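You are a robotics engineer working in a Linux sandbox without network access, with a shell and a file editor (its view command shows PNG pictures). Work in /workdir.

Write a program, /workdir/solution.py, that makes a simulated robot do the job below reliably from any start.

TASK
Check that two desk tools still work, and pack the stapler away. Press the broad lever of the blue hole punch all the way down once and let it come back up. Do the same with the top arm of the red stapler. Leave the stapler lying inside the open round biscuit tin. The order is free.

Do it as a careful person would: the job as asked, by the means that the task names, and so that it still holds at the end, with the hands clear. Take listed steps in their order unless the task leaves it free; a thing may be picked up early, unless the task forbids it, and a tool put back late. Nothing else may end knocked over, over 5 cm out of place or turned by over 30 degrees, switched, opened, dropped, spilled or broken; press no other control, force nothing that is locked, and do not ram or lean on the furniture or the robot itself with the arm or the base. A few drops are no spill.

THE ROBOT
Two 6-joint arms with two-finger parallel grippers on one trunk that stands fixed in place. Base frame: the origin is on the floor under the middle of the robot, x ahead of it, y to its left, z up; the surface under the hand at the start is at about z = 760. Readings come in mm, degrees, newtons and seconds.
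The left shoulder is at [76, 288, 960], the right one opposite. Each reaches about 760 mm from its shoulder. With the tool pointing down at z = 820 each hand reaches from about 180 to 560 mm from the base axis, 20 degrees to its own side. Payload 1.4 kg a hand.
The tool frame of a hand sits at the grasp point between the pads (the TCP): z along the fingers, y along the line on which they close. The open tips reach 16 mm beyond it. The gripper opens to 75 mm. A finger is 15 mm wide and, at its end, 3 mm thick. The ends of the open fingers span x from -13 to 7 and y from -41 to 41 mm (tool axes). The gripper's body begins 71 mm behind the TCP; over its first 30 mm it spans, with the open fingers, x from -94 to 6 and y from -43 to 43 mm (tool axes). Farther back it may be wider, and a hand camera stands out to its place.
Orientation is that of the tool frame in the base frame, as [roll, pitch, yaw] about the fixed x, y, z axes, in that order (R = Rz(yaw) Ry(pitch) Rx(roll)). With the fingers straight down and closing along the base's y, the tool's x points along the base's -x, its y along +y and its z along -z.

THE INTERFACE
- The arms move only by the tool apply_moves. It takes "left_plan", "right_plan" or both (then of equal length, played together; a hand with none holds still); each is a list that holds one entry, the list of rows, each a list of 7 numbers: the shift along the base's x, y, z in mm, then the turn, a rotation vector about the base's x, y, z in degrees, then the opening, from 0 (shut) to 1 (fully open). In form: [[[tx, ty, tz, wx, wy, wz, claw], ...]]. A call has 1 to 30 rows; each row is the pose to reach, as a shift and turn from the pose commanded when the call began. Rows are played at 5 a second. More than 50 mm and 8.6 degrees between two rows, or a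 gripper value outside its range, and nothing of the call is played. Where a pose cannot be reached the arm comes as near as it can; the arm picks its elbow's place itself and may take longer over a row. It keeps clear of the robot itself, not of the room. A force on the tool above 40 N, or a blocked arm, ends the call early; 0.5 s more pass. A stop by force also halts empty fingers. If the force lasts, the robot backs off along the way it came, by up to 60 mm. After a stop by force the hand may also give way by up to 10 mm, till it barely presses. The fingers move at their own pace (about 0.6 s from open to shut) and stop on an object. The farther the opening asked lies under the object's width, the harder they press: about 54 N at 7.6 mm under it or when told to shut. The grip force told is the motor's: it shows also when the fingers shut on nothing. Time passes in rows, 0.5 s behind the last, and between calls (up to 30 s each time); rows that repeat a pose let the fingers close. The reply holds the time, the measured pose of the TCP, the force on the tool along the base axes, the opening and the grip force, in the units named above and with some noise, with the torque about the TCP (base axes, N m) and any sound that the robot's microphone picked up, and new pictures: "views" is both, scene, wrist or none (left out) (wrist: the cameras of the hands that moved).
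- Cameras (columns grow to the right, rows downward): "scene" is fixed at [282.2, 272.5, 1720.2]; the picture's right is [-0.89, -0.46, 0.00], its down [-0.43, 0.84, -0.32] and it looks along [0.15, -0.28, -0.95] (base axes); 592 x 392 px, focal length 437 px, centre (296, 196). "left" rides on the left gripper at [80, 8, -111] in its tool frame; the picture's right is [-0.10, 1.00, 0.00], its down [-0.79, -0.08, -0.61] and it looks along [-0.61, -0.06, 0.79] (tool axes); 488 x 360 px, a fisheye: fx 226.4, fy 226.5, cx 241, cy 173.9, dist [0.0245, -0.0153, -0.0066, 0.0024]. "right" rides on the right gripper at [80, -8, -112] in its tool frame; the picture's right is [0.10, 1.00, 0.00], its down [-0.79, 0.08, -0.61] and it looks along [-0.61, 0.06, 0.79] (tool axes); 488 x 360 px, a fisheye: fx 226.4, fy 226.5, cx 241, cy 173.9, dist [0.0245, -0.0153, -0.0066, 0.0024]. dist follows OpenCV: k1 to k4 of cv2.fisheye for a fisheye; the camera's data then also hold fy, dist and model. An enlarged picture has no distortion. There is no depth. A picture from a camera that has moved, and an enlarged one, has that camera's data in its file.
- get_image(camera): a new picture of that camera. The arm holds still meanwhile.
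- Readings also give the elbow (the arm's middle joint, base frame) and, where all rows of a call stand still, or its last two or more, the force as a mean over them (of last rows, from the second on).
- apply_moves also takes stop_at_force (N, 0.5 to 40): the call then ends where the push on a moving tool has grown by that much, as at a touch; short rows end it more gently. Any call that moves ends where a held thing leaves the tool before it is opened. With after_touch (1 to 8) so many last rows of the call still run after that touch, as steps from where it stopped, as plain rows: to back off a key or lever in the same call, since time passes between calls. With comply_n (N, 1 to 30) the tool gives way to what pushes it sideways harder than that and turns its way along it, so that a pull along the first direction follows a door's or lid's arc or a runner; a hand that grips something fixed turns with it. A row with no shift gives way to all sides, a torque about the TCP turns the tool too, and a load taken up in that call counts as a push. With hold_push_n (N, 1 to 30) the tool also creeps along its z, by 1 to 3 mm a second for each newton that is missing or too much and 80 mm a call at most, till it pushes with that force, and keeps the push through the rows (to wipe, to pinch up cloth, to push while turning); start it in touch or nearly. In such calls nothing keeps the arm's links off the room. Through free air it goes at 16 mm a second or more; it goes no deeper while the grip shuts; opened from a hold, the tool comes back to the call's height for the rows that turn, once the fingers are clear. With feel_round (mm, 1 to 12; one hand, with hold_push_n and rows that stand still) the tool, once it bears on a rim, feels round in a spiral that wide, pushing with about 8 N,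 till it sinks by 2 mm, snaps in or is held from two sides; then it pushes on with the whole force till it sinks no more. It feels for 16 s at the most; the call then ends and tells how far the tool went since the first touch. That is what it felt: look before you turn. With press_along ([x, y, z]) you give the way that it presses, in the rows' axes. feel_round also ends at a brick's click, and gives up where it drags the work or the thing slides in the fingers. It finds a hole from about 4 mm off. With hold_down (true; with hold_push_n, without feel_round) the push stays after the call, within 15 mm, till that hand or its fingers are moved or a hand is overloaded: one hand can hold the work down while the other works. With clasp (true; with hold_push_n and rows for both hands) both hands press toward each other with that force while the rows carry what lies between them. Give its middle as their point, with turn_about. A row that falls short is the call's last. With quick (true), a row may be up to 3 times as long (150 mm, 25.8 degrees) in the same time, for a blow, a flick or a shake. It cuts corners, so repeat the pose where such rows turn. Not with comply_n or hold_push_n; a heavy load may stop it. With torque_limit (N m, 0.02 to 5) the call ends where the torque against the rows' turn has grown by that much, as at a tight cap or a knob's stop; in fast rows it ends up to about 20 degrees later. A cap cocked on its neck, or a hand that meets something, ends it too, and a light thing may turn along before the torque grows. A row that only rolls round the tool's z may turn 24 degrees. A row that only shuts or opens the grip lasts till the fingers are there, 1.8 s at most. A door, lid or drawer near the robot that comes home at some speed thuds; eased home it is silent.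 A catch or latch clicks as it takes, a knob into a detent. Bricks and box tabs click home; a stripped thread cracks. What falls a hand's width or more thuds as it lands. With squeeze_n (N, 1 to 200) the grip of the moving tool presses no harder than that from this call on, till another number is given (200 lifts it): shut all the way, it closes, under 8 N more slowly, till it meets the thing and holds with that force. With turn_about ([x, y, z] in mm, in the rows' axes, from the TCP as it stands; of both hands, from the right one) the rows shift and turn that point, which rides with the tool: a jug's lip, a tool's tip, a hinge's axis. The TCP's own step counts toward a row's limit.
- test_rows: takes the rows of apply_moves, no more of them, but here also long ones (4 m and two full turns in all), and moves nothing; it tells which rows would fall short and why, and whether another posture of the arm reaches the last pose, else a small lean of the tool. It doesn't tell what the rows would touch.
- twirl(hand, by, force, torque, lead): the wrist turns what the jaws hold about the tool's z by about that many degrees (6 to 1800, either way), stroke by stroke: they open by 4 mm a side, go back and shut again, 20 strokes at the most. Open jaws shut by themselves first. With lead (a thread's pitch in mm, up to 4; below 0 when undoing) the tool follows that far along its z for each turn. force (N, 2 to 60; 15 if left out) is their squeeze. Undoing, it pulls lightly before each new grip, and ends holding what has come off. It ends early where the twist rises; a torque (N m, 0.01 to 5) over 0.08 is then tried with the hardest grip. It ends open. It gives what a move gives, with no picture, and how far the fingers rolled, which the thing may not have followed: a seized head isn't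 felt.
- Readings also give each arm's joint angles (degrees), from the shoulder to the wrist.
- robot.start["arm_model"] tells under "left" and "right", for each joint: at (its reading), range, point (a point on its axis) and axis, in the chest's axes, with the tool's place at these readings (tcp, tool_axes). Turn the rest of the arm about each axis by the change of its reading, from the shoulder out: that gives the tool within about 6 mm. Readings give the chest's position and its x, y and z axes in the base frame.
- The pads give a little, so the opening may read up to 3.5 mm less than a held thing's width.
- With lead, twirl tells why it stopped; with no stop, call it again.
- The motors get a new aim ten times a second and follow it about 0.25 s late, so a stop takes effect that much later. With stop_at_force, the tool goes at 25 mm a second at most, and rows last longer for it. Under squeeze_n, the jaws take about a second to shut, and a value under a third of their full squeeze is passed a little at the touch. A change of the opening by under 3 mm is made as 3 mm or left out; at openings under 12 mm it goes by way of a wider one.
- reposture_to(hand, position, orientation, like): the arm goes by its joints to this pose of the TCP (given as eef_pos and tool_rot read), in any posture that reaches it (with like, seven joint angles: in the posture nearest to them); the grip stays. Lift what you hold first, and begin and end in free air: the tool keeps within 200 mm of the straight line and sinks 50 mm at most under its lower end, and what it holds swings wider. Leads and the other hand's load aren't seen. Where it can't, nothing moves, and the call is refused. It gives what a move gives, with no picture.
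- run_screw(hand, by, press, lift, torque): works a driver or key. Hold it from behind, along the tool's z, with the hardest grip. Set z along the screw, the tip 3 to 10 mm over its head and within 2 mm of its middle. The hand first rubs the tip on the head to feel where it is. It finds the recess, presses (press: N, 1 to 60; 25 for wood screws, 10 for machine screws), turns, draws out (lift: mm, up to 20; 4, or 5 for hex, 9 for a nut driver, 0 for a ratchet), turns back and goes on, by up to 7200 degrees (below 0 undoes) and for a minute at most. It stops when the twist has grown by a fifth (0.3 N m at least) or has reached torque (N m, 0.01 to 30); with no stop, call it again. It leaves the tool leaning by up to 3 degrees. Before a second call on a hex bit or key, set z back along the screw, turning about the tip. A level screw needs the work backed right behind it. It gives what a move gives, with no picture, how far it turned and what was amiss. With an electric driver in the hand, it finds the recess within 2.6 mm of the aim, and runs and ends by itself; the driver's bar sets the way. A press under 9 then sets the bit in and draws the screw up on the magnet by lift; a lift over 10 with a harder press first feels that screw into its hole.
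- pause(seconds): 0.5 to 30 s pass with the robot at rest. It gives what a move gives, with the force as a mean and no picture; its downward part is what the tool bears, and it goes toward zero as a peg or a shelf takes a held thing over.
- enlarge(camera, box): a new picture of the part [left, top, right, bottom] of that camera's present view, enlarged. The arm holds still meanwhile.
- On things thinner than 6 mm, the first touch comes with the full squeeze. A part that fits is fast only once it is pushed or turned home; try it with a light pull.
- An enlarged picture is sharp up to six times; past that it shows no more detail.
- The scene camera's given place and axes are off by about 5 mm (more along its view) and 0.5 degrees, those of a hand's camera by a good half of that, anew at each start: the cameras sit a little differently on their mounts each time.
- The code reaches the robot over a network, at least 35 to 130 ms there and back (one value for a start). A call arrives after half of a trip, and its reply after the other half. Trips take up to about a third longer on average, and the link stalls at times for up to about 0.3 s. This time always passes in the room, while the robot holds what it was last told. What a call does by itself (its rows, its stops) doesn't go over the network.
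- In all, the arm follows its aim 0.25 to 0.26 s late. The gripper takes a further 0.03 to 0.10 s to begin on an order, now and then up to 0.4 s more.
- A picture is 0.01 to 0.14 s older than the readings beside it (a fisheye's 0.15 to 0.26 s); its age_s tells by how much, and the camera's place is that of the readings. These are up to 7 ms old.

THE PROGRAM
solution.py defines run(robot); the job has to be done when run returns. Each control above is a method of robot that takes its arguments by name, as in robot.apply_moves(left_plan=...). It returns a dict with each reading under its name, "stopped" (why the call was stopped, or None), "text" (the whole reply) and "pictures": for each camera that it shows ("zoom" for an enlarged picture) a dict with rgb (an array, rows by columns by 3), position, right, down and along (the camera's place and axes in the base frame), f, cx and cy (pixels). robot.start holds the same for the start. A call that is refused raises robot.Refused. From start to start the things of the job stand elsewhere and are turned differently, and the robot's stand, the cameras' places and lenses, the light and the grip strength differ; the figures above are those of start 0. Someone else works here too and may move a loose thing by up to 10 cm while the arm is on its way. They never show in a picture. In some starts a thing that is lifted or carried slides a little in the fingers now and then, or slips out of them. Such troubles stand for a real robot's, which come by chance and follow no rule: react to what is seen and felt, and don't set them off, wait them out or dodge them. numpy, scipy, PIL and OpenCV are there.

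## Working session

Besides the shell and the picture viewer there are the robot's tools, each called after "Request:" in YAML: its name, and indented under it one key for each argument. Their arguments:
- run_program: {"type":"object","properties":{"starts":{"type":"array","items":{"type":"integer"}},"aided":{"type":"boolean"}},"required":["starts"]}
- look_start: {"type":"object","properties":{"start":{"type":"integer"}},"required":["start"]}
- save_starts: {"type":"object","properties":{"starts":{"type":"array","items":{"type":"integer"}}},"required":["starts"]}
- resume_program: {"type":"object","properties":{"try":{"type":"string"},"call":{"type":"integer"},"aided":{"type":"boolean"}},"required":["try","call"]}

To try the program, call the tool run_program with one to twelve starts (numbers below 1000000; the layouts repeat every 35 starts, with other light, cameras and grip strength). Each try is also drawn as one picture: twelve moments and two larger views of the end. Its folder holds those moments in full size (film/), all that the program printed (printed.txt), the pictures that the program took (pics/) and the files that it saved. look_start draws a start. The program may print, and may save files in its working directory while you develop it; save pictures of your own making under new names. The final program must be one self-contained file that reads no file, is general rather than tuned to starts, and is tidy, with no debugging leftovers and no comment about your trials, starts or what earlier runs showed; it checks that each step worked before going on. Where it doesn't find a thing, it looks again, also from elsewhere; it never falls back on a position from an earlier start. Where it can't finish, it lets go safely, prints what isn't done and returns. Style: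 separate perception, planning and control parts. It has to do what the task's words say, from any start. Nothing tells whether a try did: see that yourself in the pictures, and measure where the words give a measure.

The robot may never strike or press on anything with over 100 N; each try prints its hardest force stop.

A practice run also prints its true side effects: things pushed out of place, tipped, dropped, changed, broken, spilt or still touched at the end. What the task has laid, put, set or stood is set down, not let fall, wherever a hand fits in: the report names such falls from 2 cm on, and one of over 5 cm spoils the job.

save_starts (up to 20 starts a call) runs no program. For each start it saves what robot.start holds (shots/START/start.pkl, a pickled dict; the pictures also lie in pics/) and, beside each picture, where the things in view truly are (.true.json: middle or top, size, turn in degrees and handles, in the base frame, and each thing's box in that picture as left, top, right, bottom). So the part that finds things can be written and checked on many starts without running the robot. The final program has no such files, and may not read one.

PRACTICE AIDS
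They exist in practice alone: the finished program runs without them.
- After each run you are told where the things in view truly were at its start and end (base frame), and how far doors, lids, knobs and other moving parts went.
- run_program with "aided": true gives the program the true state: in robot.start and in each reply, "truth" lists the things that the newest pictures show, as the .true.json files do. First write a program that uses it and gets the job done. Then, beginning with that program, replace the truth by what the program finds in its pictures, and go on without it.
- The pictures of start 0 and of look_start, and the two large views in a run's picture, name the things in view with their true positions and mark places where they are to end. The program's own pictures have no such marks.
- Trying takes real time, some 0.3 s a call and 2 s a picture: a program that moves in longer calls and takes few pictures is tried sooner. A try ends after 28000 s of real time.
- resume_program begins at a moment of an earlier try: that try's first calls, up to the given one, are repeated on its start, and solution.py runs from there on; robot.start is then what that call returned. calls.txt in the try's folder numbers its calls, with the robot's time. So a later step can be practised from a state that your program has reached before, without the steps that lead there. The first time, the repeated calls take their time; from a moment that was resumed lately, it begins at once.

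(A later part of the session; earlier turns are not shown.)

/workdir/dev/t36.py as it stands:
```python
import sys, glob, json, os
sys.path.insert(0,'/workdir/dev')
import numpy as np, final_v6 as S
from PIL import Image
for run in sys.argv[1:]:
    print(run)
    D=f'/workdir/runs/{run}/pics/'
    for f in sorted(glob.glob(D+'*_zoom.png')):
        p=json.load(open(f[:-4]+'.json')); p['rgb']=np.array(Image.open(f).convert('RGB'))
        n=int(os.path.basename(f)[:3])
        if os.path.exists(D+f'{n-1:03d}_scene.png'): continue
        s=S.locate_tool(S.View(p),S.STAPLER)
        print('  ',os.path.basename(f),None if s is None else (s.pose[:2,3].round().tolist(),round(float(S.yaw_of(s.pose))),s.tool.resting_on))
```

Request:
run_program:
  starts: [10104,10105,10106,10107,10108,10109,10110,10111,10112,10113,10114]

```text
start 10104: the program ran to its end; ended at 165 s after 123 calls; force stops 0; side effects: none; picture: runs/051_start10104/film.png
truly, at the start (base frame, mm): hole punch lever middle [430.0, -50.0, 818.0], turned to -0.0 degrees (shut 0.0, open 16.0); stapler arm middle [435.0, -243.0, 801.0], turned to -0.0 degrees (shut 0.0, open 9.0); stapler middle [434.0, -242.0, 776.0], turned -25.0 degrees; biscuit tin middle [426.0, 203.0, 802.0], turned 171.0 degrees; lid middle [420.0, 430.0, 777.0], turned -90.0 degrees; hole punch middle [440.0, -50.0, 779.0], turned -90.0 degrees; glue pot middle [655.0, 335.0, 783.0], turned -90.0 degrees
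truly, at the end (base frame, mm): hole punch lever middle [430.0, -50.0, 818.0], turned to -0.0 degrees (shut 0.0, open 16.0); stapler arm middle [431.0, 204.0, 805.0], turned to -0.0 degrees (shut 0.0, open 9.0); stapler middle [430.0, 203.0, 780.0], turned 50.0 degrees; biscuit tin middle [426.0, 203.0, 802.0], turned 171.0 degrees; lid middle [420.0, 430.0, 777.0], turned -90.0 degrees; ruler middle [630.0, -610.0, 761.0], turned -88.0 degrees; sponge middle [665.0, 480.0, 775.0]; cotton rag middle [646.0, 624.0, 770.0], its own corners [[684.0, 668.0, 761.0], [737.0, 604.0, 761.0], [581.0, 543.0, 761.0], [607.0, 651.0, 765.0]], 64% lying open; glue pot middle [655.0, 335.0, 783.0], turned -90.0 degrees
truly, parts that move: hole punch lever turns from 0 (shut) to 16 (open) degrees: -0 at the start, -0 to 16 on the way, -0 at the end; stapler arm turns from 0 (shut) to 9 (open) degrees: -0 at the start, -0 to 9 on the way, -0 at the end
Done.

start 10105: the program ran to its end; ended at 155 s after 121 calls; force stops 0; side effects: none; picture: runs/051_start10105/film.png
truly, at the start (base frame, mm): hole punch lever middle [480.0, -100.0, 818.0], turned to -0.0 degrees (shut 0.0, open 16.0); stapler arm middle [472.0, -310.0, 801.0], turned to -0.0 degrees (shut 0.0, open 9.0); stapler middle [473.0, -311.0, 776.0], turned 130.0 degrees; biscuit tin middle [440.0, 135.0, 802.0], turned -19.0 degrees; lid middle [470.0, 380.0, 777.0], turned -90.0 degrees; hole punch middle [490.0, -100.0, 779.0], turned -90.0 degrees; grey board middle [695.0, -255.0, 761.0], turned -4.0 degrees; glue pot middle [705.0, 285.0, 783.0], turned -90.0 degrees; sponge middle [715.0, 430.0, 775.0]; eraser middle [680.0, -90.0, 766.0], turned -65.0 degrees; bone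 folder middle [704.0, 102.0, 763.0], turned -78.0 degrees; pencil middle [735.0, -75.0, 764.0], turned -96.0 degrees; cotton rag middle [696.0, 574.0, 770.0], its own corners [[734.0, 618.0, 761.0], [787.0, 555.0, 761.0], [631.0, 493.0, 761.0], [657.0, 601.0, 765.0]], 64% lying open
truly, at the end (base frame, mm): hole punch lever middle [480.0, -100.0, 818.0], turned to -0.0 degrees (shut 0.0, open 16.0); stapler arm middle [439.0, 136.0, 805.0], turned to -0.0 degrees (shut 0.0, open 9.0); stapler middle [440.0, 138.0, 780.0], turned -130.0 degrees; biscuit tin middle [440.0, 135.0, 802.0], turned -19.0 degrees; lid middle [470.0, 380.0, 777.0], turned -90.0 degrees
truly, parts that move: hole punch lever turns from 0 (shut) to 16 (open) degrees: -0 at the start, -0 to 16 on the way, -0 at the end; stapler arm turns from 0 (shut) to 9 (open) degrees: -0 at the start, -0 to 9 on the way, -0 at the end
Done.

start 10106: the program ran to its end; ended at 344 s after 252 calls; force stops 0; side effects: none; picture: runs/051_start10106/film.png
truly, at the start (base frame, mm): hole punch lever middle [480.0, -50.0, 818.0], turned to -0.0 degrees (shut 0.0, open 16.0); stapler arm middle [563.0, -197.0, 801.0], turned to -0.0 degrees (shut 0.0, open 9.0); stapler middle [564.0, -198.0, 776.0], turned 111.0 degrees; biscuit tin middle [484.0, 145.0, 802.0], turned 164.0 degrees; lid middle [470.0, 430.0, 777.0], turned -90.0 degrees; hole punch middle [490.0, -50.0, 779.0], turned -90.0 degrees
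truly, at the end (base frame, mm): hole punch lever middle [480.0, -50.0, 818.0], turned to -0.0 degrees (shut 0.0, open 16.0); stapler arm middle [492.0, 144.0, 805.0], turned to -0.0 degrees (shut 0.0, open 9.0); stapler middle [491.0, 145.0, 780.0], turned -19.0 degrees; biscuit tin middle [484.0, 145.0, 802.0], turned 164.0 degrees; lid middle [470.0, 430.0, 777.0], turned -90.0 degrees
truly, parts that move: hole punch lever turns from 0 (shut) to 16 (open) degrees: -0 at the start, -0 to 16 on the way, -0 at the end; stapler arm turns from 0 (shut) to 9 (open) degrees: -0 at the start, -0 to 9 on the way, -0 at the end; fifth signature turns from 0 (shut) to 175 (open) degrees: -0 at the start, -0 to -0 on the way, -0 at the end; third signature turns from 0 (shut) to 175 (open) degrees: -0 at the start, -0 to -0 on the way, -0 at the end; fourth signature turns from 0 (shut) to 175 (open) degrees: -0 at the start, -0 to -0 on the way, -0 at the end; second signature turns from 0 (shut) to 175 (open) degrees: -0 at the start, -0 to -0 on the way, -0 at the end; front board turns from 90 (shut) to 0 (open) degrees: 0 at the start, 0 to 0 on the way, 0 at the end
Setback: the stapler has slid down in the fingers.
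Setback: the stapler has slid down in the fingers.
Done.

start 10107: the program ran to its end; ended at 164 s after 132 calls; force stops 0; side effects: none; picture: runs/051_start10107/film.png
truly, at the start (base frame, mm): hole punch lever middle [480.0, -100.0, 818.0], turned to -0.0 degrees (shut 0.0, open 16.0); stapler arm middle [482.0, -234.0, 801.0], turned to -0.0 degrees (shut 0.0, open 9.0); stapler middle [481.0, -234.0, 776.0], turned -2.0 degrees; biscuit tin middle [495.0, 133.0, 802.0], turned -22.0 degrees; lid middle [470.0, 380.0, 777.0], turned -90.0 degrees; hole punch middle [490.0, -100.0, 779.0], turned -90.0 degrees; grey board middle [695.0, -255.0, 761.0], turned -4.0 degrees; glue pot middle [705.0, 285.0, 783.0], turned -90.0 degrees; sponge middle [715.0, 430.0, 775.0]; eraser middle [680.0, -90.0, 766.0], turned -65.0 degrees; bone folder middle [704.0, 102.0, 763.0], turned -78.0 degrees; pencil middle [735.0, -75.0, 764.0], turned -96.0 degrees; cotton rag middle [696.0, 574.0, 770.0], its own corners [[734.0, 618.0, 761.0], [787.0, 555.0, 761.0], [631.0, 493.0, 761.0], [657.0, 601.0, 765.0]], 64% lying open; foil sheet middle [824.0, 265.0, 761.0], its own corners [[776.0, 340.0, 761.0], [773.0, 191.0, 760.0], [873.0, 189.0, 760.0], [875.0, 339.0, 761.0]], 100% lying open
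truly, at the end (base frame, mm): hole punch lever middle [480.0, -100.0, 818.0], turned to -0.0 degrees (shut 0.0, open 16.0); stapler arm middle [500.0, 140.0, 805.0], turned to -0.0 degrees (shut 0.0, open 9.0); stapler middle [499.0, 139.0, 780.0], turned 41.0 degrees; biscuit tin middle [495.0, 133.0, 802.0], turned -22.0 degrees; lid middle [470.0, 380.0, 777.0], turned -90.0 degrees
truly, parts that move: hole punch lever turns from 0 (shut) to 16 (open) degrees: -0 at the start, -0 to 16 on the way, -0 at the end; stapler arm turns from 0 (shut) to 9 (open) degrees: -0 at the start, -0 to 9 on the way, -0 at the end
Setback: the stapler is not where it was.
Done.

start 10108: the program ran to its end; ended at 208 s after 162 calls; force stops 0; side effects: none; picture: runs/051_start10108/film.png
truly, at the start (base frame, mm): hole punch lever middle [480.0, -50.0, 818.0], turned to -0.0 degrees (shut 0.0, open 16.0); stapler arm middle [540.0, -246.0, 801.0], turned to -0.0 degrees (shut 0.0, open 9.0); stapler middle [540.0, -247.0, 776.0], turned 91.0 degrees; biscuit tin middle [471.0, 198.0, 802.0], turned 86.0 degrees; lid middle [470.0, 430.0, 777.0], turned -90.0 degrees; hole punch middle [490.0, -50.0, 779.0], turned -90.0 degrees; glue pot middle [705.0, 335.0, 783.0], turned -90.0 degrees; grey board middle [695.0, -205.0, 761.0], turned -4.0 degrees; bone folder middle [704.0, 152.0, 763.0], turned -78.0 degrees; sponge middle [715.0, 480.0, 775.0]; eraser middle [680.0, -40.0, 766.0], turned -65.0 degrees; ruler middle [680.0, -610.0, 761.0], turned -88.0 degrees; foil sheet middle [824.0, 315.0, 761.0], its own corners [[776.0, 390.0, 761.0], [773.0, 241.0, 760.0], [873.0, 239.0, 760.0], [875.0, 389.0, 761.0]], 100% lying open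; iron weight middle [828.0, -338.0, 799.0], turned -90.0 degrees
truly, at the end (base frame, mm): hole punch lever middle [480.0, -50.0, 818.0], turned to -0.0 degrees (shut 0.0, open 16.0); stapler arm middle [475.0, 198.0, 805.0], turned to -0.0 degrees (shut 0.0, open 9.0); stapler middle [477.0, 198.0, 780.0], turned 170.0 degrees; biscuit tin middle [471.0, 198.0, 802.0], turned 86.0 degrees; lid middle [470.0, 430.0, 777.0], turned -90.0 degrees
truly, parts that move: hole punch lever turns from 0 (shut) to 16 (open) degrees: -0 at the start, -0 to 16 on the way, -0 at the end; stapler arm turns from 0 (shut) to 9 (open) degrees: -0 at the start, -0 to 9 on the way, -0 at the end; fifth signature turns from 0 (shut) to 175 (open) degrees: -0 at the start, -0 to -0 on the way, -0 at the end; third signature turns from 0 (shut) to 175 (open) degrees: -0 at the start, -0 to -0 on the way, -0 at the end; fourth signature turns from 0 (shut) to 175 (open) degrees: -0 at the start, -0 to -0 on the way, -0 at the end
Done.

start 10109: the program ran to its end; ended at 212 s after 167 calls; force stops 0; side effects: none; picture: runs/051_start10109/film.png
truly, at the start (base frame, mm): hole punch lever middle [480.0, -50.0, 818.0], turned to -0.0 degrees (shut 0.0, open 16.0); stapler arm middle [533.0, -207.0, 801.0], turned to -0.0 degrees (shut 0.0, open 9.0); stapler middle [532.0, -206.0, 776.0], turned -61.0 degrees; biscuit tin middle [504.0, 138.0, 802.0], turned 4.0 degrees; lid middle [470.0, 430.0, 777.0], turned -90.0 degrees; hole punch middle [490.0, -50.0, 779.0], turned -90.0 degrees; glue pot middle [705.0, 335.0, 783.0], turned -90.0 degrees; grey board middle [695.0, -205.0, 761.0], turned -4.0 degrees; bone folder middle [704.0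, 152.0, 763.0], turned -78.0 degrees; sponge middle [715.0, 480.0, 775.0]; eraser middle [680.0, -40.0, 766.0], turned -65.0 degrees; ruler middle [680.0, -610.0, 761.0], turned -88.0 degrees; iron weight middle [828.0, -338.0, 799.0], turned -90.0 degrees
truly, at the end (base frame, mm): hole punch lever middle [480.0, -50.0, 818.0], turned to -0.0 degrees (shut 0.0, open 16.0); stapler arm middle [509.0, 143.0, 805.0], turned to -0.0 degrees (shut 0.0, open 9.0); stapler middle [508.0, 142.0, 780.0], turned 42.0 degrees; biscuit tin middle [504.0, 138.0, 802.0], turned 3.0 degrees; lid middle [470.0, 430.0, 777.0], turned -90.0 degrees
truly, parts that move: hole punch lever turns from 0 (shut) to 16 (open) degrees: -0 at the start, -0 to 16 on the way, -0 at the end; stapler arm turns from 0 (shut) to 9 (open) degrees: -0 at the start, -0 to 9 on the way, -0 at the end; third signature turns from 0 (shut) to 175 (open) degrees: -0 at the start, -0 to -0 on the way, -0 at the end; fifth signature turns from 0 (shut) to 175 (open) degrees: -0 at the start, -0 to -0 on the way, -0 at the end; fourth signature turns from 0 (shut) to 175 (open) degrees: -0 at the start, -0 to -0 on the way, -0 at the end; press platen slides from 0 (shut) to 65 (open) mm: 0 at the start, 0 to 0 on the way, 0 at the end; press screw turns from 0 (shut) to 2925 (open) degrees: 0 at the start, 0 to 0 on the way, 0 at the end; front board turns from 90 (shut) to 0 (open) degrees: 0 at the start, 0 to 0 on the way, 0 at the end
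Done.

start 10110: the program ran to its end; ended at 166 s after 130 calls; force stops 0; side effects: none; picture: runs/051_start10110/film.png
truly, at the start (base frame, mm): hole punch lever middle [480.0, -100.0, 818.0], turned to -0.0 degrees (shut 0.0, open 16.0); stapler arm middle [405.0, -352.0, 801.0], turned to -0.0 degrees (shut 0.0, open 9.0); stapler middle [405.0, -353.0, 776.0], turned 84.0 degrees; biscuit tin middle [444.0, 80.0, 802.0], turned -95.0 degrees; lid middle [470.0, 380.0, 777.0], turned -90.0 degrees; hole punch middle [490.0, -100.0, 779.0], turned -90.0 degrees
truly, at the end (base frame, mm): hole punch lever middle [480.0, -100.0, 818.0], turned to -0.0 degrees (shut 0.0, open 16.0); stapler arm middle [446.0, 83.0, 805.0], turned to -0.0 degrees (shut 0.0, open 9.0); stapler middle [447.0, 83.0, 780.0], turned -137.0 degrees; biscuit tin middle [444.0, 80.0, 802.0], turned -95.0 degrees; lid middle [470.0, 380.0, 777.0], turned -90.0 degrees
truly, parts that move: hole punch lever turns from 0 (shut) to 16 (open) degrees: -0 at the start, -0 to 16 on the way, -0 at the end; stapler arm turns from 0 (shut) to 9 (open) degrees: -0 at the start, -0 to 9 on the way, -0 at the end
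Done.

start 10111: the program ran to its end; ended at 263 s after 207 calls; force stops 0; side effects: none; picture: runs/051_start10111/film.png
truly, at the start (base frame, mm): hole punch lever middle [480.0, 0.0, 818.0], turned to -0.0 degrees (shut 0.0, open 16.0); stapler arm middle [506.0, -180.0, 801.0], turned to -0.0 degrees (shut 0.0, open 9.0); stapler middle [505.0, -179.0, 776.0], turned -41.0 degrees; biscuit tin middle [489.0, 206.0, 802.0], turned -83.0 degrees; lid middle [470.0, 480.0, 777.0], turned -90.0 degrees; hole punch middle [490.0, 0.0, 779.0], turned -90.0 degrees; glue pot middle [705.0, 385.0, 783.0], turned -90.0 degrees; bone folder middle [704.0, 202.0, 763.0], turned -78.0 degrees; grey board middle [695.0, -155.0, 761.0], turned -4.0 degrees; ruler middle [680.0, -560.0, 761.0], turned -88.0 degrees; sponge middle [715.0, 530.0, 775.0]; eraser middle [680.0, 10.0, 766.0], turned -65.0 degrees; iron weight middle [828.0, -288.0, 799.0], turned -90.0 degrees; foil sheet middle [824.0, 365.0, 761.0], its own corners [[776.0, 440.0, 761.0], [773.0, 291.0, 760.0], [873.0, 289.0, 760.0], [875.0, 439.0, 761.0]], 100% lying open; pencil middle [735.0, 25.0, 764.0], turned -96.0 degrees
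truly, at the end (base frame, mm): hole punch lever middle [480.0, 0.0, 818.0], turned to -0.0 degrees (shut 0.0, open 16.0); stapler arm middle [494.0, 207.0, 805.0], turned to -0.0 degrees (shut 0.0, open 9.0); stapler middle [495.0, 207.0, 780.0], turned 171.0 degrees; biscuit tin middle [489.0, 206.0, 802.0], turned -83.0 degrees; lid middle [470.0, 480.0, 777.0], turned -90.0 degrees; ruler middle [680.0, -560.0, 761.0], turned -88.0 degrees
truly, parts that move: hole punch lever turns from 0 (shut) to 16 (open) degrees: -0 at the start, -0 to 16 on the way, -0 at the end; stapler arm turns from 0 (shut) to 9 (open) degrees: -0 at the start, -0 to 9 on the way, -0 at the end
Done.

start 10112: the program ran to its end; ended at 161 s after 124 calls; force stops 0; side effects: none; picture: runs/051_start10112/film.png
truly, at the start (base frame, mm): hole punch lever middle [530.0, -100.0, 818.0], turned to -0.0 degrees (shut 0.0, open 16.0); stapler arm middle [488.0, -253.0, 801.0], turned to -0.0 degrees (shut 0.0, open 9.0); stapler middle [489.0, -253.0, 776.0], turned 159.0 degrees; biscuit tin middle [518.0, 101.0, 802.0], turned -172.0 degrees; lid middle [520.0, 380.0, 777.0], turned -90.0 degrees; hole punch middle [540.0, -100.0, 779.0], turned -90.0 degrees; grey board middle [745.0, -255.0, 761.0], turned -4.0 degrees; glue pot middle [755.0, 285.0, 783.0], turned -90.0 degrees; sponge middle [765.0, 430.0, 775.0]; eraser middle [730.0, -90.0, 766.0], turned -65.0 degrees; bone folder middle [754.0, 102.0, 763.0], turned -78.0 degrees
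truly, at the end (base frame, mm): hole punch lever middle [530.0, -100.0, 818.0], turned to -0.0 degrees (shut 0.0, open 16.0); stapler arm middle [522.0, 105.0, 805.0], turned to -0.0 degrees (shut 0.0, open 9.0); stapler middle [523.0, 106.0, 780.0], turned -140.0 degrees; biscuit tin middle [518.0, 101.0, 802.0], turned -172.0 degrees; lid middle [520.0, 380.0, 777.0], turned -90.0 degrees
truly, parts that move: hole punch lever turns from 0 (shut) to 16 (open) degrees: -0 at the start, -0 to 16 on the way, -0 at the end; stapler arm turns from 0 (shut) to 9 (open) degrees: -0 at the start, -0 to 9 on the way, -0 at the end
Done.

start 10113: the program ran to its end; ended at 163 s after 122 calls; force stops 0; side effects: none; picture: runs/051_start10113/film.png
truly, at the start (base frame, mm): hole punch lever middle [530.0, -100.0, 818.0], turned to -0.0 degrees (shut 0.0, open 16.0); stapler arm middle [513.0, -398.0, 801.0], turned to -0.0 degrees (shut 0.0, open 9.0); stapler middle [514.0, -399.0, 776.0], turned 149.0 degrees; biscuit tin middle [542.0, 121.0, 802.0], turned -42.0 degrees; lid middle [520.0, 380.0, 777.0], turned -90.0 degrees; hole punch middle [540.0, -100.0, 779.0], turned -90.0 degrees
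truly, at the end (base frame, mm): hole punch lever middle [530.0, -100.0, 818.0], turned to -0.0 degrees (shut 0.0, open 16.0); stapler arm middle [542.0, 118.0, 805.0], turned to -0.0 degrees (shut 0.0, open 9.0); stapler middle [543.0, 119.0, 780.0], turned -140.0 degrees; biscuit tin middle [542.0, 121.0, 802.0], turned -42.0 degrees; lid middle [520.0, 380.0, 777.0], turned -90.0 degrees
truly, parts that move: hole punch lever turns from 0 (shut) to 16 (open) degrees: -0 at the start, -0 to 16 on the way, -0 at the end; stapler arm turns from 0 (shut) to 9 (open) degrees: -0 at the start, -0 to 9 on the way, -0 at the end
Done.

start 10114: the program ran to its end; ended at 161 s after 132 calls; force stops 0; side effects: none; picture: runs/051_start10114/film.png
truly, at the start (base frame, mm): hole punch lever middle [480.0, -100.0, 818.0], turned to -0.0 degrees (shut 0.0, open 16.0); stapler arm middle [487.0, -295.0, 801.0], turned to -0.0 degrees (shut 0.0, open 9.0); stapler middle [486.0, -296.0, 776.0], turned 51.0 degrees; biscuit tin middle [435.0, 129.0, 802.0], turned 98.0 degrees; lid middle [470.0, 380.0, 777.0], turned -90.0 degrees; hole punch middle [490.0, -100.0, 779.0], turned -90.0 degrees
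truly, at the end (base frame, mm): hole punch lever middle [480.0, -100.0, 818.0], turned to -0.0 degrees (shut 0.0, open 16.0); stapler arm middle [438.0, 132.0, 805.0], turned to -0.0 degrees (shut 0.0, open 9.0); stapler middle [438.0, 131.0, 780.0], turned 50.0 degrees; biscuit tin middle [435.0, 129.0, 802.0], turned 98.0 degrees; lid middle [470.0, 380.0, 777.0], turned -90.0 degrees
truly, parts that move: hole punch lever turns from 0 (shut) to 16 (open) degrees: -0 at the start, -0 to 16 on the way, -0 at the end; stapler arm turns from 0 (shut) to 9 (open) degrees: -0 at the start, -0 to 9 on the way, -0 at the end
Setback: the stapler is not where it was.
Done.
```

```bash
cd /workdir; cat runs/0{49,50,51}_*/printed.txt | sed 's/row [0-9]*/row N/' | sort | uniq -c; grep -l "not where" runs/0{49,50,51}_*/printed.txt | wc -l; python3 dev/t36.py 051_start10111 051_start10109 051_start10107 051_start10114 051_start10106; sed -n 1,6p runs/051_start10111/calls.txt | cut -c1-200; grep -il "left the tool" runs/0{49,50,51}_*/calls.txt; md5sum solution.py runs/051_start10114/solution.py; grep -nE "note\(|TRUTH|truth|open\(|pickle|imwrite|\.save\(|TODO" solution.py; grep -n "print(" solution.py; python3 -m pyflakes solution.py 2>&1 | head -3; sed -n 1,32p solution.py; grep -n -A1 "^# ====" solution.py | grep -v "====\|^--\|-$"
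```

```text
     35 Done.
      1 Setback: stopped in row N (left hand): the held thing left the tool; the commanded pose is now the measured one.
      2 Setback: stopped in row N (right hand): the held thing left the tool; the commanded pose is now the measured one.
      4 Setback: the stapler has slid down in the fingers.
      8 Setback: the stapler is not where it was.
8
051_start10111
   005_zoom.png ([508.0, -172.0], 139, 'foot')
   040_zoom.png ([508.0, -172.0], 139, 'foot')
   074_zoom.png ([508.0, -172.0], 139, 'foot')
   125_zoom.png ([431.0, -172.0], -81, 'foot')
   172_zoom.png ([425.0, -166.0], -80, 'foot')
   238_zoom.png ([501.0, 217.0], -10, 'foot')
051_start10109
   005_zoom.png ([526.0, -209.0], 119, 'foot')
   041_zoom.png ([526.0, -209.0], 119, 'foot')
   077_zoom.png ([526.0, -209.0], 119, 'foot')
   125_zoom.png ([510.0, -404.0], -120, 'foot')
   194_zoom.png ([502.0, 136.0], -138, 'foot')
051_start10107
   005_zoom.png ([479.0, -244.0], 178, 'foot')
   039_zoom.png ([479.0, -244.0], 178, 'foot')
   054_zoom.png ([458.0, -311.0], 146, 'foot')
   087_zoom.png ([458.0, -311.0], 146, 'foot')
   154_zoom.png ([501.0, 132.0], -139, 'foot')
051_start10114
   006_zoom.png ([494.0, -304.0], -129, 'foot')
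   040_zoom.png ([494.0, -304.0], -129, 'foot')
   056_zoom.png ([534.0, -368.0], -159, 'foot')
   091_zoom.png ([534.0, -368.0], -159, 'foot')
   156_zoom.png ([443.0, 127.0], -130, 'foot')
051_start10106
   006_zoom.png ([563.0, -194.0], -70, 'foot')
   043_zoom.png ([563.0, -194.0], -70, 'foot')
   082_zoom.png ([563.0, -194.0], -70, 'foot')
   133_zoom.png ([397.0, -171.0], 100, 'foot')
   179_zoom.png ([394.0, -170.0], 101, 'foot')
   225_zoom.png ([388.0, -166.0], 101, 'foot')
   287_zoom.png ([491.0, 151.0], 161, 'foot')
1 2.4 s apply_moves
2 4.7 s apply_moves
3 4.8 s get_image
4 4.9 s enlarge
5 5.2 s enlarge
6 7.3 s apply_moves
a46aef2b4eaac19dad78bd1281378ec0  solution.py
a46aef2b4eaac19dad78bd1281378ec0  runs/051_start10114/solution.py
1401:                print(f"Setback: {trouble}.")
1417:    print("Not done: " + "; ".join(undone) + "." if undone else "Done.")
python3.13: No module named pyflakes
"""Test the hole punch and the stapler, and leave the stapler in the biscuit tin.

The scene camera finds the things; a hand's camera then finds them again from
close by, relative to the fingers, just before each touch. Where no single arm
reaches both the stapler and the tin, one arm sets it down for the other.
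Lengths are in mm, angles in degrees, forces in N; poses are 4 x 4 matrices.
"""
import re
from contextlib import suppress
from dataclasses import dataclass, replace
from itertools import product

import cv2
import numpy as np
from scipy import ndimage
from scipy.optimize import least_squares
from scipy.spatial.transform import Rotation

HANDS = ("left", "right")
TABLE_Z = 760.0
FULL_OPENING = 75.0
TIN_RADIUS, TIN_HEIGHT, TIN_FLOOR = 97.5, 85.0, 4.0
WORK_AREA = np.array([[170.0, -620.0], [790.0, 620.0]])  # least and greatest x and y


class Trouble(Exception):
    """A step of the job did not work."""


# =============================================================================
# Geometry
# =============================================================================
31-# Geometry
122-# Perception
650-# Planning
959-# Control
```

View /workdir/runs/051_start10111/film.png

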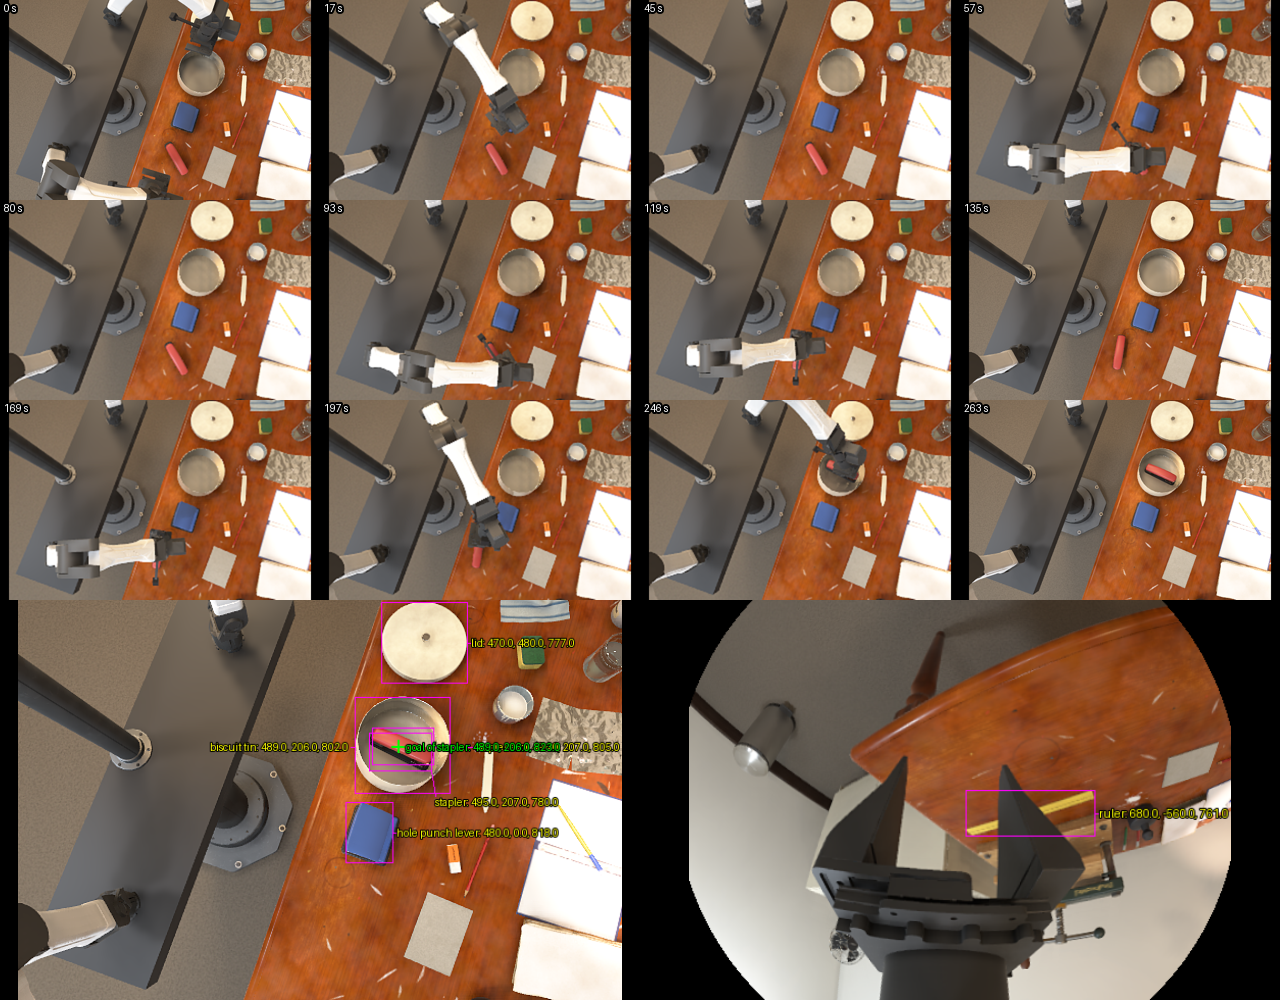

